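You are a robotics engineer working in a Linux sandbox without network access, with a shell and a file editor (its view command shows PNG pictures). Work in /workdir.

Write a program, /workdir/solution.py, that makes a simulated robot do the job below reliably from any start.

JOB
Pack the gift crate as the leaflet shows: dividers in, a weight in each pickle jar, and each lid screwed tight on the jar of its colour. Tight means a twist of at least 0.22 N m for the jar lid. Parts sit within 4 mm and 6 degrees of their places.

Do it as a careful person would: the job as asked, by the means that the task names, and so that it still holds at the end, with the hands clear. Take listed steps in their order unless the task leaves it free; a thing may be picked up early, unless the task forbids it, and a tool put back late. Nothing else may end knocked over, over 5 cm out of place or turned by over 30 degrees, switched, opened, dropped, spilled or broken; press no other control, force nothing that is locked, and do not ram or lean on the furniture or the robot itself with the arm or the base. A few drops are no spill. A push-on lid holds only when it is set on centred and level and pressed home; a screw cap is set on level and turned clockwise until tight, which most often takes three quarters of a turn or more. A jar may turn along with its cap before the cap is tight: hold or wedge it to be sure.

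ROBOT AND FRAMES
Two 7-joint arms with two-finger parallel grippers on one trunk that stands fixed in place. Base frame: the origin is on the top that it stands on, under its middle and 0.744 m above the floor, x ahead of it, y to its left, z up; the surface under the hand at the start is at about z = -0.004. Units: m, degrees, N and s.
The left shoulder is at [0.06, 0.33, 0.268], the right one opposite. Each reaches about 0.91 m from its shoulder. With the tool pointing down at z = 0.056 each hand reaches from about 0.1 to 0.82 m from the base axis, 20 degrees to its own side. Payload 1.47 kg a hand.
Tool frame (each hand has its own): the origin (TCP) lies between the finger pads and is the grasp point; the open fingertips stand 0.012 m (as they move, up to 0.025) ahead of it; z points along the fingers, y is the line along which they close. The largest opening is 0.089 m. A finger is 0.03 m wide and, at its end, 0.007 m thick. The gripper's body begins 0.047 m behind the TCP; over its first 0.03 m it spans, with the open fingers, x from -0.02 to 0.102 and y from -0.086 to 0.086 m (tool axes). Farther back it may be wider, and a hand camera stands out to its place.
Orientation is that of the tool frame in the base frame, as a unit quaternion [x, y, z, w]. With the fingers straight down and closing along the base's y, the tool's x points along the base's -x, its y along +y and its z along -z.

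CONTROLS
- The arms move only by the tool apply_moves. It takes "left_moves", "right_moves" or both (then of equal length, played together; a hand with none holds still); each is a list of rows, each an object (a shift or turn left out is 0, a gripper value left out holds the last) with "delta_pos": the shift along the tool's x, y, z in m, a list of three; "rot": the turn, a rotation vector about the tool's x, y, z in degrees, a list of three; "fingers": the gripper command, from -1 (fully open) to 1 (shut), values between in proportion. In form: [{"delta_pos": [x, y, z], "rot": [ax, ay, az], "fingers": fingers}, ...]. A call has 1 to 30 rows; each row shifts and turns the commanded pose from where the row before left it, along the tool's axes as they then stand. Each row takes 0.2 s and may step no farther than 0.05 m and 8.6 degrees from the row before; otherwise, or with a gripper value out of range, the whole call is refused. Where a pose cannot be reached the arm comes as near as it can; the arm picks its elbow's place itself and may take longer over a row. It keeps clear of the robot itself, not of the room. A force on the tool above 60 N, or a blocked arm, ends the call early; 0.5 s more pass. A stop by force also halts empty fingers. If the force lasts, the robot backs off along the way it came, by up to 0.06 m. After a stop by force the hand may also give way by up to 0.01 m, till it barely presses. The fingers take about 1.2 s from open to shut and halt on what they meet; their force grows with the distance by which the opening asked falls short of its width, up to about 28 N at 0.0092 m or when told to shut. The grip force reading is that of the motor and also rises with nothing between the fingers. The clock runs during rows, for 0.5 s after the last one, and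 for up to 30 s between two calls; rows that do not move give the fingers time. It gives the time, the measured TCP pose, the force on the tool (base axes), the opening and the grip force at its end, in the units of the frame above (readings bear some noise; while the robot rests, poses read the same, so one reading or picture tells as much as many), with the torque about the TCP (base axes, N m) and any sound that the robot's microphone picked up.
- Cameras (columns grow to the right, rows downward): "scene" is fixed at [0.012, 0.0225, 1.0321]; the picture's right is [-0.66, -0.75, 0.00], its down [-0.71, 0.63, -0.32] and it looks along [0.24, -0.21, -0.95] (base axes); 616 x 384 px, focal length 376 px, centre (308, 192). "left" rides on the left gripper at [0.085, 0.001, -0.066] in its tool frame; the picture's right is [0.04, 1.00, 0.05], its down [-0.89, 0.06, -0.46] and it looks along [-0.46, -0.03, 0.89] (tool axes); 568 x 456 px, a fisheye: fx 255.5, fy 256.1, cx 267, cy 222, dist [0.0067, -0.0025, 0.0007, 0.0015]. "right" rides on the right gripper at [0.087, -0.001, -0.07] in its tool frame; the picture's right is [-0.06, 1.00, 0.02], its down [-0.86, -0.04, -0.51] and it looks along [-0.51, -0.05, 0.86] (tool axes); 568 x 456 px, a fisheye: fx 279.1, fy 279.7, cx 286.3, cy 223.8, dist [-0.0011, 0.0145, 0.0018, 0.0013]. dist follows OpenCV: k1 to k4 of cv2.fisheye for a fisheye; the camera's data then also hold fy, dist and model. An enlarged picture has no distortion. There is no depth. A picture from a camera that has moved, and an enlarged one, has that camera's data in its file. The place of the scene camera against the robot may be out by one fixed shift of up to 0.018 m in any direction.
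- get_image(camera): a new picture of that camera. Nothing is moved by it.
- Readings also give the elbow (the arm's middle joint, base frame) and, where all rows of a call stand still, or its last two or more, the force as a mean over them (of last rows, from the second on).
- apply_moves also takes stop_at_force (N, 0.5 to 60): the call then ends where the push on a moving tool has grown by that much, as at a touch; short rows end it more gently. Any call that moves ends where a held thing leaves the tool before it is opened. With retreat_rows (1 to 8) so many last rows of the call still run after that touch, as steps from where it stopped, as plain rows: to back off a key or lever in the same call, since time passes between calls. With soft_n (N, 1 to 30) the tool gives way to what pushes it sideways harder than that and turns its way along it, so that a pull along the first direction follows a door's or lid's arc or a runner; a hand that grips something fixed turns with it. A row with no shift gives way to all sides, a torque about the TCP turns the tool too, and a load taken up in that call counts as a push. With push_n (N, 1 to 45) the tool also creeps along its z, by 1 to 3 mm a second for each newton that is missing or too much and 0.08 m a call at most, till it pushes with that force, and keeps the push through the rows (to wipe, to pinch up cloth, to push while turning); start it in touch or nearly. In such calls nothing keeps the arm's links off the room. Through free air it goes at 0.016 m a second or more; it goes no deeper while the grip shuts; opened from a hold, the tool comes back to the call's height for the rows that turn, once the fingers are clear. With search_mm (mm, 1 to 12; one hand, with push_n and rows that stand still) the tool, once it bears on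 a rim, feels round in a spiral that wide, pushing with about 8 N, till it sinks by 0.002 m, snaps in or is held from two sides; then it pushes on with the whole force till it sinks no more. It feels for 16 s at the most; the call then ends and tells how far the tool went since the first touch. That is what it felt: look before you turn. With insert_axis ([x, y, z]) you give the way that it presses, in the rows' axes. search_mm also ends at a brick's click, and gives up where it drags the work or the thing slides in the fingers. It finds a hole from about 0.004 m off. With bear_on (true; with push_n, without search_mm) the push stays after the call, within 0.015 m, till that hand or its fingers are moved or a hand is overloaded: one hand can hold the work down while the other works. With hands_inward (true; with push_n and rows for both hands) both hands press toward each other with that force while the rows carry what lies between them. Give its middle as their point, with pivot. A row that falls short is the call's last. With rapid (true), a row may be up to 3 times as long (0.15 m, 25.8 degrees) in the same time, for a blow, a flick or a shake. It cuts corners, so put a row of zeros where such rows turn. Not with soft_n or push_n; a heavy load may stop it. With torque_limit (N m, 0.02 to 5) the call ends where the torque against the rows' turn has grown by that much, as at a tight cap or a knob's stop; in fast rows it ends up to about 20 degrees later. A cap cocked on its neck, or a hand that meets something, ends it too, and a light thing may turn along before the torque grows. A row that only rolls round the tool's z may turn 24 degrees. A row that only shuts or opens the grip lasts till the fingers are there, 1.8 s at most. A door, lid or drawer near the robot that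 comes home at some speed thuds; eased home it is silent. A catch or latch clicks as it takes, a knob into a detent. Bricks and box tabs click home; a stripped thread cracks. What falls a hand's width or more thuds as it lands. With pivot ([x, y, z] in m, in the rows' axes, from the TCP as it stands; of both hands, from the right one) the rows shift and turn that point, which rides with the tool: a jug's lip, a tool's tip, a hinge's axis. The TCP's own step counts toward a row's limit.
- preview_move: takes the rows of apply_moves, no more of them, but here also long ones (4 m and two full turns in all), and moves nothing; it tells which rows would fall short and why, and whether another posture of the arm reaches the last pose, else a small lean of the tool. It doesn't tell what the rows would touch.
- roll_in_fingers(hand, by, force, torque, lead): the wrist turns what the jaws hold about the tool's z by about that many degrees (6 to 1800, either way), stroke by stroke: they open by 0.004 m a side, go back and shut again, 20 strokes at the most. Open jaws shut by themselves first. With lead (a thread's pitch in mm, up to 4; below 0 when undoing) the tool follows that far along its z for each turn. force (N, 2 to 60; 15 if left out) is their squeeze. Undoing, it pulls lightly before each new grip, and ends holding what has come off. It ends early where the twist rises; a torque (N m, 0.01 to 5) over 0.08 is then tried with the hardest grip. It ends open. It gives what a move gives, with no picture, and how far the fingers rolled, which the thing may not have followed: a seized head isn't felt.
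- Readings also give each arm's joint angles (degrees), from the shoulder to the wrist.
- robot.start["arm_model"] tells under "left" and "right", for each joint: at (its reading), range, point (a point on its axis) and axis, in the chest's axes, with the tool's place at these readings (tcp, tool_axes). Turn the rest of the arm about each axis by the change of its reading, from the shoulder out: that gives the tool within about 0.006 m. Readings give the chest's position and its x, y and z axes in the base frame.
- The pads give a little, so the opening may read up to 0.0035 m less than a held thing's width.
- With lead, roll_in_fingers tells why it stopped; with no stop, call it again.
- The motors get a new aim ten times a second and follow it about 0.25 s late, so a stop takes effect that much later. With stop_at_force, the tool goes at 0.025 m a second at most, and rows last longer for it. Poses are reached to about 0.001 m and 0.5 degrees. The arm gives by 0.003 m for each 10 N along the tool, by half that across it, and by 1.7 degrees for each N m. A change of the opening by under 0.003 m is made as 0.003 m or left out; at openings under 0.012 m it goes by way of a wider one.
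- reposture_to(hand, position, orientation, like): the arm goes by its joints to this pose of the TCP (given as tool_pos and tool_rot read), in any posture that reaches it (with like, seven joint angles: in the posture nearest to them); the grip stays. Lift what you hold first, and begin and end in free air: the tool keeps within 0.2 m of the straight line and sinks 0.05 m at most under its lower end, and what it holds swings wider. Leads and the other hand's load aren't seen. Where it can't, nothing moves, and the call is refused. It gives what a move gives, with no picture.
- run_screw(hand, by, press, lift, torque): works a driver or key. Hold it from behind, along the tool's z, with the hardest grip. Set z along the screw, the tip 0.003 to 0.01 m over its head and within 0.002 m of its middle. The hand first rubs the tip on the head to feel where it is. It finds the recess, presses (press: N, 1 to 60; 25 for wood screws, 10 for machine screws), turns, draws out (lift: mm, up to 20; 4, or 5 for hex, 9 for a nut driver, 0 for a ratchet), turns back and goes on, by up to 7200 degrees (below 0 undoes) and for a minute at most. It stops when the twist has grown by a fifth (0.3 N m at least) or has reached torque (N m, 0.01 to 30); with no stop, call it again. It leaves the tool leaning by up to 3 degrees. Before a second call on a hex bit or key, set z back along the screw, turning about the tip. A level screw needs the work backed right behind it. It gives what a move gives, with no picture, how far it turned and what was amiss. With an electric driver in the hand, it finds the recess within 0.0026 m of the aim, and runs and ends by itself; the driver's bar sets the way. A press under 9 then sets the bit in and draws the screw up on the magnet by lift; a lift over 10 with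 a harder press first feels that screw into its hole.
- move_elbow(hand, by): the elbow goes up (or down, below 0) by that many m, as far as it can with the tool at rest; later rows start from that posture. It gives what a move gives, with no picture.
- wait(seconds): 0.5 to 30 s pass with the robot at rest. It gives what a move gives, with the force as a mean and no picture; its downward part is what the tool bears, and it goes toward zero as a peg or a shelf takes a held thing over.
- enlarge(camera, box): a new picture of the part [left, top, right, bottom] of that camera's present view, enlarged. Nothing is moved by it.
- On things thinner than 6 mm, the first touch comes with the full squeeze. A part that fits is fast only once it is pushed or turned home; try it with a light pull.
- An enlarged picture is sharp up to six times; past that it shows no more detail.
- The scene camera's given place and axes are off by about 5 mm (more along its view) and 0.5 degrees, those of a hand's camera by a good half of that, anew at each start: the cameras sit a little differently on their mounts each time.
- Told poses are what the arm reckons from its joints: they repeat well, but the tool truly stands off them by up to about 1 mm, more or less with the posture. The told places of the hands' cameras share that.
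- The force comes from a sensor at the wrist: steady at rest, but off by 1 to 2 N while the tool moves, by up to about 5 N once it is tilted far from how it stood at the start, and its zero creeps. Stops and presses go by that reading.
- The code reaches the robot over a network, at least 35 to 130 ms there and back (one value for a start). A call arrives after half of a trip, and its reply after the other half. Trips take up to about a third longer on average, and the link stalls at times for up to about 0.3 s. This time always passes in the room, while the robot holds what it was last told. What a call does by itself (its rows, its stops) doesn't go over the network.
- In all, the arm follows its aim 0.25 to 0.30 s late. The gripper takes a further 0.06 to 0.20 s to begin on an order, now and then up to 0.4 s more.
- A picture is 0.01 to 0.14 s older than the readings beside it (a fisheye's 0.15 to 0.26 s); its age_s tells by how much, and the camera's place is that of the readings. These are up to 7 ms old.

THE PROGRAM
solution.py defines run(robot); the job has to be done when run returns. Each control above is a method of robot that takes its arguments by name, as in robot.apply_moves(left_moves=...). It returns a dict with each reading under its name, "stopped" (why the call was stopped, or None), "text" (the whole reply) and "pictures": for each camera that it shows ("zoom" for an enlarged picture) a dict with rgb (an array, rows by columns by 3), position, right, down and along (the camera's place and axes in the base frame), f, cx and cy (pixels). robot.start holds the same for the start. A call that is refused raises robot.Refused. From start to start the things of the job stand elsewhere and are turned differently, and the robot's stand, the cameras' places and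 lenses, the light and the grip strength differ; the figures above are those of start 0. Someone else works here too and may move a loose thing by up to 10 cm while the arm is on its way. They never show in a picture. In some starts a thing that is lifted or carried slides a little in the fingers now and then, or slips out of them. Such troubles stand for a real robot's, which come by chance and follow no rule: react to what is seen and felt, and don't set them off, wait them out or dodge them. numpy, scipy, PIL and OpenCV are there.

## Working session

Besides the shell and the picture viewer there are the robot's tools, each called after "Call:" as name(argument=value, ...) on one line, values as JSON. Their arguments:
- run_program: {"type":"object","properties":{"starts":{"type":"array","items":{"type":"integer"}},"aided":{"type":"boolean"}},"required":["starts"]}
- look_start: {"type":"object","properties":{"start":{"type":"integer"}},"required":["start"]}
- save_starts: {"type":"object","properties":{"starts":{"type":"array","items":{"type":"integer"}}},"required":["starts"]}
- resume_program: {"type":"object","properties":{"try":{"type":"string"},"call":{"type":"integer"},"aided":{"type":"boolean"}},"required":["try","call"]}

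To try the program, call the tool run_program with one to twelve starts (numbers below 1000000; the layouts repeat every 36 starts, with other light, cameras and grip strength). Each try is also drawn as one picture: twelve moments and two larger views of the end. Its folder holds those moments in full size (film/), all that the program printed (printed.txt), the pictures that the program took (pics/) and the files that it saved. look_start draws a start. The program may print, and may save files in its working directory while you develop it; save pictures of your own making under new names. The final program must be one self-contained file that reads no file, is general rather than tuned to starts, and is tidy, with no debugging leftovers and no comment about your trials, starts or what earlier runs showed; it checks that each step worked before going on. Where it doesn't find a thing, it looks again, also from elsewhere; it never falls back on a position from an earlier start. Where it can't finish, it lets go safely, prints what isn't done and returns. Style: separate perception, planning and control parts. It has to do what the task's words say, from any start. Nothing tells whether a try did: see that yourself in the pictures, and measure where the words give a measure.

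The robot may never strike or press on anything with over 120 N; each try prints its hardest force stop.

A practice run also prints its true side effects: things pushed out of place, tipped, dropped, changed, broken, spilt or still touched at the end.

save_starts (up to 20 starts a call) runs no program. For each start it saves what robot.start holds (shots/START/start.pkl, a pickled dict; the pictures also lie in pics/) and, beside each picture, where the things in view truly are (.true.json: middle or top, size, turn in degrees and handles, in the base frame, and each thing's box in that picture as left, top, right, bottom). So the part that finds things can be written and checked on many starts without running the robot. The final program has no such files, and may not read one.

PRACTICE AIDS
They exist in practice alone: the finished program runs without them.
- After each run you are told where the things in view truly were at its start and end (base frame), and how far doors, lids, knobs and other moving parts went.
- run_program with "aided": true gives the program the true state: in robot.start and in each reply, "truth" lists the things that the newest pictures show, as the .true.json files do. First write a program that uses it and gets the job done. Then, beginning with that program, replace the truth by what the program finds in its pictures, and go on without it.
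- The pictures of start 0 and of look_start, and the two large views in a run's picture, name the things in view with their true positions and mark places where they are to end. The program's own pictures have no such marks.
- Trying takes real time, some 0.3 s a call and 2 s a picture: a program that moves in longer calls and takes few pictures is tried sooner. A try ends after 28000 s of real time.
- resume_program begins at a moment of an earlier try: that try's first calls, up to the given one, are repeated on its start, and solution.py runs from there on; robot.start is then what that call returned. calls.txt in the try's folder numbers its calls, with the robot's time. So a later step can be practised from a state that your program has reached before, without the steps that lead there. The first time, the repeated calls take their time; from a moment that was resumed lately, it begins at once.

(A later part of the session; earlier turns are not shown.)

Call:
run_program(starts=[0,2,6,7,8,18,25,26,29,31,33,34], aided=true)

```text
start 0: the program ran to its end; ended at 226 s after 163 calls; force stops 0; side effects: none; picture: runs/009_start0/film.png
truly, at the start (base frame, m): long divider middle [0.494, -0.155, 0.029], turned 84.0 degrees; short divider middle [0.451, -0.151, 0.029], turned 84.0 degrees; mango pickle jar middle [0.41, 0.003, 0.047], turned 15.0 degrees; pickle weight middle [0.268, 0.096, 0.016], turned 97.0 degrees; lime pickle jar middle [0.274, 0.002, 0.047], turned 99.0 degrees; pickle weight middle [0.263, -0.3, 0.016], turned 93.0 degrees; garlic pickle jar middle [0.347, -0.31, 0.047], turned -118.0 degrees; pickle weight middle [0.371, 0.151, 0.016], turned 99.0 degrees; chilli pickle jar middle [0.195, -0.318,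 0.047], turned 178.0 degrees; pickle weight middle [0.22, -0.455, 0.016], turned -29.0 degrees; jar lid middle [0.275, -0.482, 0.014], turned 68.0 degrees; jar lid middle [0.438, -0.455, 0.014], turned -105.0 degrees; jar lid middle [0.455, 0.21, 0.014], turned 66.0 degrees; jar lid middle [0.358, 0.236, 0.014], turned 155.0 degrees; pickle crate leaflet middle [0.622, -0.168, 0.129], turned -96.0 degrees; gift crate middle [0.337, -0.139, 0.029], turned -96.0 degrees
truly, at the end (base frame, m): long divider middle [0.494, -0.155, 0.029], turned 84.0 degrees; short divider middle [0.451, -0.151, 0.029], turned 84.0 degrees; mango pickle jar middle [0.41, 0.003, 0.047], turned 15.0 degrees; pickle weight middle [0.268, 0.096, 0.016], turned 97.0 degrees; lime pickle jar middle [0.274, 0.002, 0.047], turned 99.0 degrees; pickle weight middle [0.263, -0.3, 0.016], turned 93.0 degrees; garlic pickle jar middle [0.401, -0.296, 0.047], turned -117.0 degrees; pickle weight middle [0.371, 0.151, 0.016], turned 99.0 degrees; chilli pickle jar middle [0.195, -0.318, 0.047], turned 178.0 degrees; pickle weight middle [0.22, -0.455, 0.016], turned -29.0 degrees; jar lid middle [0.275, -0.482, 0.014], turned 68.0 degrees; jar lid middle [0.438, -0.455, 0.014], turned -105.0 degrees; jar lid middle [0.455, 0.21, 0.014], turned 66.0 degrees; jar lid middle [0.358, 0.236, 0.014], turned 155.0 degrees; striped towel middle [0.244, -0.666, 0.018], its own corners [[0.245, -0.609, -0.002], [0.135, -0.735, -0.001], [0.343, -0.755, -0.001], [0.216, -0.598, 0.045]], 24% lying open; checked napkin middle [0.361, 0.46, 0.01], its own corners [[0.41, 0.509, -0.003], [0.436, 0.406, 0.023], [0.337, 0.306, -0.003], [0.265, 0.564, -0.003]], 39% lying open
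leaf [ 13.  -36.8   9.7 142.7 -10.8  47.6 -56.3]

start 2: the program ran to its end; ended at 222 s after 164 calls; force stops 0; side effects: none; picture: runs/009_start2/film.png
truly, at the start (base frame, m): long divider middle [0.508, 0.028, 0.03], turned 79.0 degrees; short divider middle [0.454, 0.048, 0.03], turned -125.0 degrees; lime pickle jar middle [0.248, 0.201, 0.049], turned 56.0 degrees; pickle weight middle [0.342, 0.201, 0.017], turned 147.0 degrees; mango pickle jar middle [0.211, -0.108, 0.049], turned -163.0 degrees; pickle weight middle [0.271, -0.17, 0.017], turned 55.0 degrees; chilli pickle jar middle [0.321, -0.093, 0.049], turned 56.0 degrees; pickle weight middle [0.402, 0.43, 0.017], turned -109.0 degrees; garlic pickle jar middle [0.431, 0.21, 0.049], turned -25.0 degrees; pickle weight middle [0.216, -0.259, 0.017], turned 142.0 degrees; jar lid middle [0.475, 0.39, 0.014], turned 118.0 degrees; jar lid middle [0.522, 0.261, 0.014], turned -160.0 degrees; jar lid middle [0.379, -0.154, 0.014], turned 171.0 degrees; jar lid middle [0.278, -0.274, 0.014], turned -13.0 degrees; gift crate middle [0.341, 0.067, 0.029], turned -100.0 degrees; pickle crate board middle [0.351, 0.066, 0.008], turned -100.0 degrees
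truly, at the end (base frame, m): long divider middle [0.508, 0.028, 0.03], turned 79.0 degrees; short divider middle [0.454, 0.048, 0.03], turned -125.0 degrees; lime pickle jar middle [0.248, 0.201, 0.049], turned 56.0 degrees; pickle weight middle [0.342, 0.201, 0.017], turned 147.0 degrees; mango pickle jar middle [0.211, -0.108, 0.049], turned -163.0 degrees; pickle weight middle [0.271, -0.17, 0.017], turned 55.0 degrees; chilli pickle jar middle [0.321, -0.093, 0.049], turned 56.0 degrees; pickle weight middle [0.402, 0.43, 0.017], turned -109.0 degrees; garlic pickle jar middle [0.431, 0.21, 0.049], turned -25.0 degrees; pickle weight middle [0.216, -0.259, 0.017], turned 142.0 degrees; jar lid middle [0.475, 0.39, 0.014], turned 118.0 degrees; jar lid middle [0.522, 0.261, 0.014], turned -160.0 degrees; jar lid middle [0.379, -0.154, 0.014], turned 171.0 degrees; jar lid middle [0.278, -0.274, 0.014], turned -13.0 degrees; checked napkin middle [0.403, 0.663, 0.009], its own corners [[0.455, 0.709, -0.004], [0.474, 0.604, 0.022], [0.37, 0.511, -0.004], [0.314, 0.773, -0.003]], 39% lying open; striped towel middle [0.215, -0.454, 0.018], its own corners [[0.219, -0.396, -0.002], [0.101, -0.515, -0.002], [0.307, -0.548, -0.002], [0.191, -0.383, 0.045]], 24% lying open
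leaf [ 36.6  -9.8  12.8 116.7 -27.5  59.8 -19.2]

start 6: the program ran to its end; ended at 241 s after 165 calls; force stops 0; side effects: none; picture: runs/009_start6/film.png
truly, at the start (base frame, m): long divider middle [0.471, 0.006, 0.031], turned 89.0 degrees; short divider middle [0.446, 0.03, 0.031], turned -85.0 degrees; lime pickle jar middle [0.393, 0.161, 0.05], turned -36.0 degrees; pickle weight middle [0.267, 0.249, 0.018], turned 37.0 degrees; mango pickle jar middle [0.248, 0.161, 0.05], turned -91.0 degrees; pickle weight middle [0.208, -0.148, 0.018], turned 44.0 degrees; chilli pickle jar middle [0.36, -0.145, 0.05], turned -18.0 degrees; pickle weight middle [0.489, 0.306, 0.018], turned -24.0 degrees; garlic pickle jar middle [0.279, -0.199, 0.05], turned 8.0 degrees; pickle weight middle [0.226, -0.344, 0.018], turned 160.0 degrees; jar lid middle [0.481, -0.346, 0.012], turned -69.0 degrees; jar lid middle [0.352, -0.228, 0.015], turned -172.0 degrees; jar lid middle [0.292, 0.365, 0.015], turned -155.0 degrees; jar lid middle [0.481, 0.383, 0.011], turned 168.0 degrees; pickle crate leaflet middle [0.615, -0.022, 0.129], turned -91.0 degrees; gift crate middle [0.324, 0.009, 0.03], turned -91.0 degrees
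truly, at the end (base frame, m): long divider middle [0.471, 0.006, 0.031], turned 89.0 degrees; short divider middle [0.446, 0.03, 0.031], turned -85.0 degrees; lime pickle jar middle [0.393, 0.161, 0.05], turned -36.0 degrees; pickle weight middle [0.267, 0.249, 0.018], turned 37.0 degrees; mango pickle jar middle [0.248, 0.161, 0.05], turned -91.0 degrees; pickle weight middle [0.208, -0.148, 0.018], turned 44.0 degrees; chilli pickle jar middle [0.36, -0.145, 0.05], turned -18.0 degrees; pickle weight middle [0.489, 0.306, 0.018], turned -24.0 degrees; garlic pickle jar middle [0.279, -0.199, 0.05], turned 8.0 degrees; pickle weight middle [0.226, -0.344, 0.018], turned 160.0 degrees; jar lid middle [0.481, -0.346, 0.012], turned -69.0 degrees; jar lid middle [0.352, -0.228, 0.015], turned -172.0 degrees; jar lid middle [0.292, 0.365, 0.015], turned -155.0 degrees; jar lid middle [0.481, 0.383, 0.011], turned 168.0 degrees; checked napkin middle [0.3, 0.607, 0.01], its own corners [[0.345, 0.661, -0.003], [0.379, 0.559, 0.023], [0.289, 0.452, -0.003], [0.196, 0.704, -0.003]], 39% lying open; striped towel middle [0.273, -0.524, 0.019], its own corners [[0.269, -0.467, -0.001], [0.169, -0.602, -0.001], [0.378, -0.605, -0.001], [0.239, -0.458, 0.046]], 24% lying open
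leaf [ 44.2 -20.4   0.9 129.  -26.5  52.7 -31.3]

start 7: the program ran to its end; ended at 223 s after 166 calls; force stops 0; side effects: none; picture: runs/009_start7/film.png
truly, at the start (base frame, m): long divider middle [0.517, -0.005, 0.03], turned 94.0 degrees; short divider middle [0.46, -0.008, 0.03], turned 89.0 degrees; lime pickle jar middle [0.308, -0.16, 0.048], turned 57.0 degrees; pickle weight middle [0.292, 0.082, 0.016], turned 114.0 degrees; mango pickle jar middle [0.496, -0.15, 0.048], turned 93.0 degrees; pickle weight middle [0.258, -0.245, 0.016], turned -107.0 degrees; chilli pickle jar middle [0.498, 0.103, 0.048], turned -14.0 degrees; pickle weight middle [0.329, 0.233, 0.016], turned -167.0 degrees; garlic pickle jar middle [0.259, 0.199, 0.048], turned -28.0 degrees; pickle weight middle [0.306, -0.296, 0.016], turned -150.0 degrees; jar lid middle [0.365, -0.373, 0.014], turned -16.0 degrees; jar lid middle [0.526, -0.321, 0.014], turned -88.0 degrees; jar lid middle [0.5, 0.285, 0.014], turned -20.0 degrees; jar lid middle [0.44, 0.383, 0.002], turned 173.0 degrees; gift crate middle [0.37, -0.014, 0.029], turned -86.0 degrees; pickle crate board middle [0.379, -0.014, 0.008], turned -86.0 degrees
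truly, at the end (base frame, m): long divider middle [0.517, -0.005, 0.03], turned 94.0 degrees; short divider middle [0.46, -0.008, 0.03], turned 89.0 degrees; lime pickle jar middle [0.308, -0.16, 0.048], turned 57.0 degrees; pickle weight middle [0.292, 0.082, 0.016], turned 114.0 degrees; mango pickle jar middle [0.496, -0.15, 0.048], turned 93.0 degrees; pickle weight middle [0.258, -0.245, 0.016], turned -107.0 degrees; chilli pickle jar middle [0.498, 0.103, 0.048], turned -14.0 degrees; pickle weight middle [0.329, 0.233, 0.016], turned -167.0 degrees; garlic pickle jar middle [0.259, 0.199, 0.048], turned -28.0 degrees; pickle weight middle [0.306, -0.296, 0.016], turned -150.0 degrees; jar lid middle [0.365, -0.373, 0.014], turned -16.0 degrees; jar lid middle [0.526, -0.321, 0.014], turned -88.0 degrees; jar lid middle [0.5, 0.285, 0.014], turned -20.0 degrees; jar lid middle [0.44, 0.383, 0.002], turned 173.0 degrees; checked napkin middle [0.292, 0.579, 0.009], its own corners [[0.332, 0.636, -0.005], [0.375, 0.539, 0.022], [0.295, 0.423, -0.005], [0.18, 0.666, -0.004]], 39% lying open; striped towel middle [0.367, -0.55, 0.017], its own corners [[0.358, -0.494, -0.003], [0.27, -0.637, -0.002], [0.479, -0.621, -0.002], [0.327, -0.488, 0.044]], 24% lying open
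leaf [ 38.4 -16.1  -0.7 126.7 -23.1  45.9 -43.6]

start 8: the program ran to its end; ended at 219 s after 165 calls; force stops 0; side effects: none; picture: runs/009_start8/film.png
truly, at the start (base frame, m): long divider middle [0.483, 0.094, 0.033], turned 95.0 degrees; short divider middle [0.441, 0.09, 0.033], turned 95.0 degrees; chilli pickle jar middle [0.244, 0.203, 0.05], turned -161.0 degrees; pickle weight middle [0.206, 0.255, 0.02], turned 120.0 degrees; garlic pickle jar middle [0.39, 0.2, 0.05], turned -22.0 degrees; pickle weight middle [0.327, -0.051, 0.02], turned -110.0 degrees; mango pickle jar middle [0.477, -0.091, 0.05], turned -20.0 degrees; pickle weight middle [0.311, 0.39, 0.02], turned -162.0 degrees; lime pickle jar middle [0.239, -0.07, 0.05], turned 60.0 degrees; pickle weight middle [0.304, -0.231, 0.02], turned 163.0 degrees; jar lid middle [0.485, -0.271, 0.017], turned -39.0 degrees; jar lid middle [0.491, 0.357, 0.015], turned -132.0 degrees; jar lid middle [0.392, -0.285, 0.017], turned -114.0 degrees; jar lid middle [0.381, 0.414, 0.017], turned 53.0 degrees; gift crate middle [0.326, 0.081, 0.032], turned -85.0 degrees; pickle crate board middle [0.336, 0.082, 0.011], turned -85.0 degrees
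truly, at the end (base frame, m): long divider middle [0.483, 0.094, 0.033], turned 95.0 degrees; short divider middle [0.441, 0.09, 0.033], turned 95.0 degrees; chilli pickle jar middle [0.244, 0.203, 0.05], turned -161.0 degrees; pickle weight middle [0.206, 0.255, 0.02], turned 120.0 degrees; garlic pickle jar middle [0.39, 0.2, 0.05], turned -22.0 degrees; pickle weight middle [0.327, -0.051, 0.02], turned -110.0 degrees; mango pickle jar middle [0.477, -0.091, 0.05], turned -20.0 degrees; pickle weight middle [0.311, 0.39, 0.02], turned -162.0 degrees; lime pickle jar middle [0.239, -0.07, 0.05], turned 60.0 degrees; pickle weight middle [0.304, -0.231, 0.02], turned 163.0 degrees; jar lid middle [0.485, -0.271, 0.017], turned -39.0 degrees; jar lid middle [0.491, 0.357, 0.015], turned -132.0 degrees; jar lid middle [0.392, -0.285, 0.017], turned -114.0 degrees; jar lid middle [0.381, 0.414, 0.017], turned 53.0 degrees; checked napkin middle [0.24, 0.673, 0.013], its own corners [[0.279, 0.731, 0.0], [0.324, 0.634, 0.026], [0.245, 0.518, 0.0], [0.127, 0.759, 0.0]], 39% lying open; striped towel middle [0.332, -0.455, 0.021], its own corners [[0.322, -0.398, 0.002], [0.237, -0.543, 0.002], [0.445, -0.524, 0.002], [0.291, -0.393, 0.049]], 24% lying open
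leaf [ 35.1  -8.3  15.4 117.  -24.4  51.6 -32.4]

start 18: the program ran to its end; ended at 221 s after 166 calls; force stops 0; side effects: none; picture: runs/009_start18/film.png
truly, at the start (base frame, m): long divider middle [0.461, -0.023, 0.032], turned 88.0 degrees; short divider middle [0.49, -0.026, 0.032], turned 88.0 degrees; chilli pickle jar middle [0.452, -0.133, 0.05], turned 80.0 degrees; pickle weight middle [0.311, 0.215, 0.019], turned 116.0 degrees; lime pickle jar middle [0.43, 0.151, 0.05], turned -85.0 degrees; pickle weight middle [0.211, -0.171, 0.019], turned -103.0 degrees; garlic pickle jar middle [0.268, 0.143, 0.05], turned 77.0 degrees; pickle weight middle [0.482, 0.342, 0.019], turned -33.0 degrees; mango pickle jar middle [0.299, -0.215, 0.05], turned -88.0 degrees; pickle weight middle [0.28, -0.307, 0.019], turned 24.0 degrees; jar lid middle [0.478, -0.293, 0.017], turned 44.0 degrees; jar lid middle [0.402, 0.307, 0.017], turned 170.0 degrees; jar lid middle [0.458, 0.241, 0.017], turned 161.0 degrees; jar lid middle [0.37, -0.315, 0.017], turned 15.0 degrees; gift crate middle [0.333, -0.022, 0.031], turned -92.0 degrees; pickle crate leaflet middle [0.628, 0.088, 0.131], turned -92.0 degrees
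truly, at the end (base frame, m): long divider middle [0.461, -0.023, 0.032], turned 88.0 degrees; short divider middle [0.49, -0.026, 0.032], turned 88.0 degrees; chilli pickle jar middle [0.452, -0.133, 0.05], turned 80.0 degrees; pickle weight middle [0.311, 0.215, 0.019], turned 116.0 degrees; lime pickle jar middle [0.43, 0.151, 0.05], turned -85.0 degrees; pickle weight middle [0.211, -0.171, 0.019], turned -103.0 degrees; garlic pickle jar middle [0.268, 0.143, 0.05], turned 77.0 degrees; pickle weight middle [0.482, 0.342, 0.019], turned -33.0 degrees; mango pickle jar middle [0.299, -0.215, 0.05], turned -88.0 degrees; pickle weight middle [0.28, -0.307, 0.019], turned 24.0 degrees; jar lid middle [0.478, -0.293, 0.017], turned 44.0 degrees; jar lid middle [0.402, 0.307, 0.017], turned 170.0 degrees; jar lid middle [0.458, 0.241, 0.017], turned 161.0 degrees; jar lid middle [0.37, -0.315, 0.017], turned 15.0 degrees; striped towel middle [0.281, -0.555, 0.021], its own corners [[0.277, -0.498, 0.001], [0.177, -0.632, 0.001], [0.386, -0.636, 0.002], [0.248, -0.489, 0.048]], 24% lying open; checked napkin middle [0.31, 0.577, 0.013], its own corners [[0.355, 0.63, -0.001], [0.389, 0.529, 0.026], [0.299, 0.421, -0.001], [0.207, 0.674, 0.0]], 39% lying open
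leaf [ 32.7 -23.9   7.1 131.5 -21.6  51.  -37.8]

start 25: the program ran to its end; ended at 219 s after 163 calls; force stops 0; side effects: none; picture: runs/009_start25/film.png
truly, at the start (base frame, m): long divider middle [0.453, 0.026, 0.028], turned -83.0 degrees; short divider middle [0.473, 0.043, 0.028], turned -88.0 degrees; chilli pickle jar middle [0.395, -0.1, 0.047], turned 127.0 degrees; pickle weight middle [0.249, 0.225, 0.015], turned 125.0 degrees; garlic pickle jar middle [0.402, 0.165, 0.047], turned -30.0 degrees; pickle weight middle [0.288, -0.19, 0.015], turned 137.0 degrees; lime pickle jar middle [0.221, 0.107, 0.047], turned 139.0 degrees; pickle weight middle [0.351, 0.347, 0.015], turned 143.0 degrees; mango pickle jar middle [0.255, -0.142, 0.047], turned 60.0 degrees; pickle weight middle [0.333, -0.377, 0.003], turned 174.0 degrees; jar lid middle [0.436, 0.336, 0.012], turned -115.0 degrees; jar lid middle [0.336, 0.277, 0.012], turned -12.0 degrees; jar lid middle [0.529, -0.358, 0.006], turned 150.0 degrees; jar lid middle [0.496, -0.2, 0.012], turned 107.0 degrees; gift crate middle [0.345, 0.014, 0.027], turned -83.0 degrees; pickle crate board middle [0.355, 0.015, 0.006], turned -83.0 degrees
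truly, at the end (base frame, m): long divider middle [0.453, 0.026, 0.028], turned -83.0 degrees; short divider middle [0.473, 0.043, 0.028], turned -88.0 degrees; chilli pickle jar middle [0.395, -0.1, 0.047], turned 127.0 degrees; pickle weight middle [0.249, 0.225, 0.015], turned 125.0 degrees; garlic pickle jar middle [0.402, 0.165, 0.047], turned -30.0 degrees; pickle weight middle [0.288, -0.19, 0.015], turned 137.0 degrees; lime pickle jar middle [0.221, 0.107, 0.047], turned 139.0 degrees; pickle weight middle [0.351, 0.347, 0.015], turned 143.0 degrees; mango pickle jar middle [0.255, -0.142, 0.047], turned 60.0 degrees; pickle weight middle [0.333, -0.377, 0.003], turned 174.0 degrees; jar lid middle [0.436, 0.336, 0.012], turned -115.0 degrees; jar lid middle [0.336, 0.277, 0.012], turned -12.0 degrees; jar lid middle [0.529, -0.358, 0.006], turned 150.0 degrees; jar lid middle [0.496, -0.2, 0.012], turned 107.0 degrees; checked napkin middle [0.237, 0.602, 0.008], its own corners [[0.274, 0.662, -0.006], [0.322, 0.566, 0.02], [0.248, 0.447, -0.006], [0.12, 0.683, -0.005]], 39% lying open; striped towel middle [0.37, -0.522, 0.016], its own corners [[0.358, -0.466, -0.004], [0.278, -0.613, -0.004], [0.486, -0.587, -0.004], [0.327, -0.461, 0.043]], 24% lying open
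leaf [ 38.9 -14.9   3.6 125.3 -22.2  46.5 -42.3]

start 26: the program ran to its end; ended at 223 s after 164 calls; force stops 0; side effects: none; picture: runs/009_start26/film.png
truly, at the start (base frame, m): long divider middle [0.494, -0.088, 0.028], turned 82.0 degrees; short divider middle [0.452, -0.082, 0.028], turned -73.0 degrees; garlic pickle jar middle [0.301, 0.062, 0.046], turned 83.0 degrees; pickle weight middle [0.24, 0.122, 0.014], turned 171.0 degrees; lime pickle jar middle [0.355, -0.257, 0.046], turned 7.0 degrees; pickle weight middle [0.29, -0.207, 0.014], turned -59.0 degrees; mango pickle jar middle [0.209, -0.172, 0.046], turned -122.0 degrees; pickle weight middle [0.349, 0.231, 0.014], turned 149.0 degrees; chilli pickle jar middle [0.445, 0.132, 0.046], turned 106.0 degrees; pickle weight middle [0.277, -0.399, 0.014], turned -36.0 degrees; jar lid middle [0.52, 0.308, 0.008], turned -122.0 degrees; jar lid middle [0.468, -0.399, 0.012], turned 10.0 degrees; jar lid middle [0.37, -0.405, 0.012], turned 72.0 degrees; jar lid middle [0.528, 0.189, 0.012], turned 5.0 degrees; gift crate middle [0.34, -0.067, 0.027], turned -98.0 degrees; pickle crate board middle [0.35, -0.069, 0.006], turned -98.0 degrees
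truly, at the end (base frame, m): long divider middle [0.494, -0.088, 0.028], turned 82.0 degrees; short divider middle [0.452, -0.082, 0.028], turned -73.0 degrees; garlic pickle jar middle [0.301, 0.062, 0.046], turned 83.0 degrees; pickle weight middle [0.24, 0.122, 0.014], turned 171.0 degrees; lime pickle jar middle [0.355, -0.257, 0.046], turned 7.0 degrees; pickle weight middle [0.29, -0.207, 0.014], turned -59.0 degrees; mango pickle jar middle [0.209, -0.172, 0.046], turned -122.0 degrees; pickle weight middle [0.349, 0.231, 0.014], turned 149.0 degrees; chilli pickle jar middle [0.445, 0.132, 0.046], turned 106.0 degrees; pickle weight middle [0.277, -0.399, 0.014], turned -36.0 degrees; jar lid middle [0.52, 0.308, 0.008], turned -122.0 degrees; jar lid middle [0.468, -0.399, 0.012], turned 10.0 degrees; jar lid middle [0.37, -0.405, 0.012], turned 72.0 degrees; jar lid middle [0.528, 0.189, 0.012], turned 5.0 degrees; striped towel middle [0.233, -0.592, 0.016], its own corners [[0.235, -0.535, -0.004], [0.121, -0.658, -0.004], [0.329, -0.684, -0.004], [0.206, -0.523, 0.043]], 24% lying open; checked napkin middle [0.38, 0.53, 0.007], its own corners [[0.431, 0.578, -0.006], [0.454, 0.474, 0.02], [0.353, 0.376, -0.006], [0.288, 0.637, -0.005]], 39% lying open
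leaf [-28.7 -49.6  48.6 136.   28.4  53.7 -76.5]

start 29: the program ran to its end; ended at 232 s after 165 calls; force stops 0; side effects: none; picture: runs/009_start29/film.png
truly, at the start (base frame, m): long divider middle [0.463, 0.059, 0.03], turned 79.0 degrees; short divider middle [0.504, 0.052, 0.03], turned 79.0 degrees; lime pickle jar middle [0.406, -0.106, 0.049], turned 170.0 degrees; pickle weight middle [0.285, 0.222, 0.016], turned 38.0 degrees; chilli pickle jar middle [0.362, 0.302, 0.049], turned 124.0 degrees; pickle weight middle [0.252, -0.112, 0.016], turned 157.0 degrees; mango pickle jar middle [0.219, -0.004, 0.049], turned 0.0 degrees; pickle weight middle [0.455, 0.376, 0.016], turned 152.0 degrees; garlic pickle jar middle [0.451, 0.192, 0.049], turned 152.0 degrees; pickle weight middle [0.247, -0.191, 0.016], turned 141.0 degrees; jar lid middle [0.445, 0.302, 0.014], turned -27.0 degrees; jar lid middle [0.443, -0.224, 0.014], turned -162.0 degrees; jar lid middle [0.523, 0.313, 0.014], turned 71.0 degrees; jar lid middle [0.33, -0.288, 0.014], turned 11.0 degrees; gift crate middle [0.352, 0.081, 0.029], turned -101.0 degrees; pickle crate board middle [0.361, 0.079, 0.007], turned -101.0 degrees
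truly, at the end (base frame, m): long divider middle [0.463, 0.059, 0.03], turned 79.0 degrees; short divider middle [0.504, 0.052, 0.03], turned 79.0 degrees; lime pickle jar middle [0.406, -0.106, 0.049], turned 170.0 degrees; pickle weight middle [0.285, 0.222, 0.016], turned 38.0 degrees; chilli pickle jar middle [0.362, 0.302, 0.049], turned 124.0 degrees; pickle weight middle [0.252, -0.112, 0.016], turned 157.0 degrees; mango pickle jar middle [0.219, -0.004, 0.049], turned 0.0 degrees; pickle weight middle [0.455, 0.376, 0.016], turned 152.0 degrees; garlic pickle jar middle [0.451, 0.192, 0.049], turned 152.0 degrees; pickle weight middle [0.247, -0.191, 0.016], turned 141.0 degrees; jar lid middle [0.445, 0.302, 0.014], turned -27.0 degrees; jar lid middle [0.443, -0.224, 0.014], turned -162.0 degrees; jar lid middle [0.523, 0.313, 0.014], turned 71.0 degrees; jar lid middle [0.33, -0.288, 0.014], turned 11.0 degrees; checked napkin middle [0.426, 0.675, 0.009], its own corners [[0.48, 0.72, -0.005], [0.497, 0.614, 0.021], [0.39, 0.523, -0.005], [0.34, 0.787, -0.004]], 39% lying open; striped towel middle [0.214, -0.437, 0.017], its own corners [[0.219, -0.38, -0.003], [0.099, -0.496, -0.003], [0.304, -0.534, -0.003], [0.192, -0.366, 0.044]], 24% lying open
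leaf [ 22.7  -6.8  26.9 113.5 -26.2  60.  -18.4]

start 31: the program ran to its end; ended at 235 s after 167 calls; force stops 0; side effects: none; picture: runs/009_start31/film.png
truly, at the start (base frame, m): long divider middle [0.484, 0.104, 0.035], turned 93.0 degrees; short divider middle [0.445, 0.102, 0.035], turned 69.0 degrees; chilli pickle jar middle [0.237, -0.069, 0.053], turned -7.0 degrees; pickle weight middle [0.272, 0.3, 0.021], turned -60.0 degrees; garlic pickle jar middle [0.454, -0.131, 0.053], turned -8.0 degrees; pickle weight middle [0.338, -0.087, 0.021], turned 74.0 degrees; lime pickle jar middle [0.208, 0.276, 0.053], turned -170.0 degrees; pickle weight middle [0.445, 0.44, 0.021], turned -112.0 degrees; mango pickle jar middle [0.405, 0.234, 0.053], turned 165.0 degrees; pickle weight middle [0.282, -0.231, 0.021], turned 71.0 degrees; jar lid middle [0.384, 0.386, 0.018], turned -115.0 degrees; jar lid middle [0.354, 0.452, 0.018], turned 68.0 degrees; jar lid middle [0.407, -0.269, 0.016], turned -141.0 degrees; jar lid middle [0.505, -0.245, 0.018], turned -107.0 degrees; gift crate middle [0.339, 0.096, 0.034], turned -87.0 degrees; pickle crate board middle [0.348, 0.096, 0.012], turned -87.0 degrees
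truly, at the end (base frame, m): long divider middle [0.484, 0.104, 0.035], turned 93.0 degrees; short divider middle [0.445, 0.102, 0.035], turned 69.0 degrees; chilli pickle jar middle [0.237, -0.069, 0.053], turned -7.0 degrees; pickle weight middle [0.272, 0.3, 0.021], turned -60.0 degrees; garlic pickle jar middle [0.454, -0.131, 0.053], turned -8.0 degrees; pickle weight middle [0.338, -0.087, 0.021], turned 74.0 degrees; lime pickle jar middle [0.208, 0.276, 0.053], turned -170.0 degrees; pickle weight middle [0.445, 0.44, 0.021], turned -112.0 degrees; mango pickle jar middle [0.405, 0.234, 0.053], turned 165.0 degrees; pickle weight middle [0.282, -0.231, 0.021], turned 71.0 degrees; jar lid middle [0.384, 0.386, 0.018], turned -115.0 degrees; jar lid middle [0.354, 0.452, 0.018], turned 68.0 degrees; jar lid middle [0.407, -0.269, 0.016], turned -141.0 degrees; jar lid middle [0.505, -0.245, 0.018], turned -107.0 degrees; checked napkin middle [0.265, 0.69, 0.013], its own corners [[0.306, 0.747, 0.0], [0.348, 0.649, 0.026], [0.267, 0.534, 0.0], [0.154, 0.778, 0.001]], 39% lying open; striped towel middle [0.331, -0.44, 0.022], its own corners [[0.322, -0.384, 0.002], [0.234, -0.526, 0.002], [0.442, -0.512, 0.002], [0.292, -0.377, 0.049]], 24% lying open
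leaf [ 41.   -4.9   9.4 113.  -26.2  53.5 -30.2]

start 33: the program ran to its end; ended at 211 s after 164 calls; force stops 0; side effects: none; picture: runs/009_start33/film.png
truly, at the start (base frame, m): long divider middle [0.464, 0.07, 0.03], turned 84.0 degrees; short divider middle [0.49, 0.063, 0.03], turned 81.0 degrees; mango pickle jar middle [0.44, -0.092, 0.048], turned 153.0 degrees; pickle weight middle [0.351, 0.26, 0.016], turned 116.0 degrees; garlic pickle jar middle [0.49, 0.177, 0.048], turned -5.0 degrees; pickle weight middle [0.228, -0.125, 0.016], turned 82.0 degrees; lime pickle jar middle [0.196, -0.025, 0.048], turned -144.0 degrees; pickle weight middle [0.383, 0.381, 0.016], turned 71.0 degrees; chilli pickle jar middle [0.269, -0.037, 0.048], turned -113.0 degrees; pickle weight middle [0.29, -0.183, 0.016], turned -18.0 degrees; jar lid middle [0.482, 0.371, 0.014], turned 26.0 degrees; jar lid middle [0.428, -0.156, 0.014], turned 153.0 degrees; jar lid middle [0.382, -0.322, 0.002], turned -99.0 degrees; jar lid middle [0.397, 0.478, 0.002], turned -100.0 degrees; gift crate middle [0.343, 0.086, 0.029], turned -99.0 degrees; pickle crate board middle [0.352, 0.085, 0.007], turned -99.0 degrees
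truly, at the end (base frame, m): long divider middle [0.464, 0.07, 0.03], turned 84.0 degrees; short divider middle [0.49, 0.063, 0.03], turned 81.0 degrees; mango pickle jar middle [0.44, -0.092, 0.048], turned 153.0 degrees; pickle weight middle [0.351, 0.26, 0.016], turned 116.0 degrees; garlic pickle jar middle [0.49, 0.177, 0.048], turned -5.0 degrees; pickle weight middle [0.228, -0.125, 0.016], turned 82.0 degrees; lime pickle jar middle [0.196, -0.025, 0.048], turned -144.0 degrees; pickle weight middle [0.383, 0.381, 0.016], turned 71.0 degrees; chilli pickle jar middle [0.269, -0.037, 0.048], turned -113.0 degrees; pickle weight middle [0.29, -0.183, 0.016], turned -18.0 degrees; jar lid middle [0.482, 0.371, 0.014], turned 26.0 degrees; jar lid middle [0.428, -0.156, 0.014], turned 153.0 degrees; jar lid middle [0.382, -0.322, 0.002], turned -99.0 degrees; jar lid middle [0.397, 0.478, 0.002], turned -100.0 degrees; checked napkin middle [0.398, 0.682, 0.009], its own corners [[0.449, 0.729, -0.005], [0.47, 0.624, 0.022], [0.366, 0.53, -0.005], [0.308, 0.792, -0.004]], 39% lying open; striped towel middle [0.222, -0.436, 0.017], its own corners [[0.225, -0.379, -0.003], [0.109, -0.499, -0.002], [0.316, -0.53, -0.002], [0.197, -0.366, 0.044]], 24% lying open
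leaf [ 40.7  -7.   11.3 114.6 -28.7  59.9 -17.2]

start 34: the program ran to its end; ended at 231 s after 163 calls; force stops 0; side effects: none; picture: runs/009_start34/film.png
truly, at the start (base frame, m): long divider middle [0.444, -0.172, 0.028], turned -100.0 degrees; short divider middle [0.486, -0.179, 0.028], turned -100.0 degrees; lime pickle jar middle [0.449, -0.02, 0.046], turned -135.0 degrees; pickle weight middle [0.244, 0.013, 0.015], turned -83.0 degrees; chilli pickle jar middle [0.324, 0.051, 0.046], turned -35.0 degrees; pickle weight middle [0.226, -0.325, 0.015], turned -136.0 degrees; garlic pickle jar middle [0.247, -0.256, 0.046], turned -26.0 degrees; pickle weight middle [0.429, 0.196, 0.015], turned 108.0 degrees; mango pickle jar middle [0.341, -0.277, 0.046], turned -12.0 degrees; pickle weight middle [0.185, -0.464, 0.015], turned 89.0 degrees; jar lid middle [0.385, -0.518, 0.013], turned 145.0 degrees; jar lid middle [0.395, 0.108, 0.013], turned -80.0 degrees; jar lid middle [0.523, 0.061, 0.013], turned -34.0 degrees; jar lid middle [0.455, -0.46, 0.013], turned 91.0 degrees; pickle crate leaflet middle [0.614, -0.201, 0.127], turned -100.0 degrees; gift crate middle [0.331, -0.153, 0.027], turned -100.0 degrees
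truly, at the end (base frame, m): long divider middle [0.444, -0.172, 0.028], turned -100.0 degrees; short divider middle [0.486, -0.179, 0.028], turned -100.0 degrees; lime pickle jar middle [0.449, -0.02, 0.046], turned -135.0 degrees; pickle weight middle [0.244, 0.013, 0.015], turned -83.0 degrees; chilli pickle jar middle [0.324, 0.051, 0.046], turned -35.0 degrees; pickle weight middle [0.226, -0.325, 0.015], turned -136.0 degrees; garlic pickle jar middle [0.247, -0.256, 0.046], turned -26.0 degrees; pickle weight middle [0.429, 0.196, 0.015], turned 108.0 degrees; mango pickle jar middle [0.341, -0.277, 0.046], turned -12.0 degrees; pickle weight middle [0.185, -0.464, 0.015], turned 89.0 degrees; jar lid middle [0.385, -0.518, 0.013], turned 145.0 degrees; jar lid middle [0.395, 0.108, 0.013], turned -80.0 degrees; jar lid middle [0.523, 0.061, 0.013], turned -34.0 degrees; jar lid middle [0.455, -0.46, 0.013], turned 91.0 degrees; striped towel middle [0.204, -0.673, 0.017], its own corners [[0.208, -0.616, -0.003], [0.09, -0.735, -0.002], [0.296, -0.768, -0.002], [0.18, -0.603, 0.044]], 24% lying open; checked napkin middle [0.394, 0.442, 0.009], its own corners [[0.447, 0.489, -0.005], [0.466, 0.384, 0.022], [0.361, 0.29, -0.005], [0.306, 0.553, -0.004]], 39% lying open
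leaf [ 14.1 -40.8   6.7 144.6 -13.3  50.5 -53.4]
```

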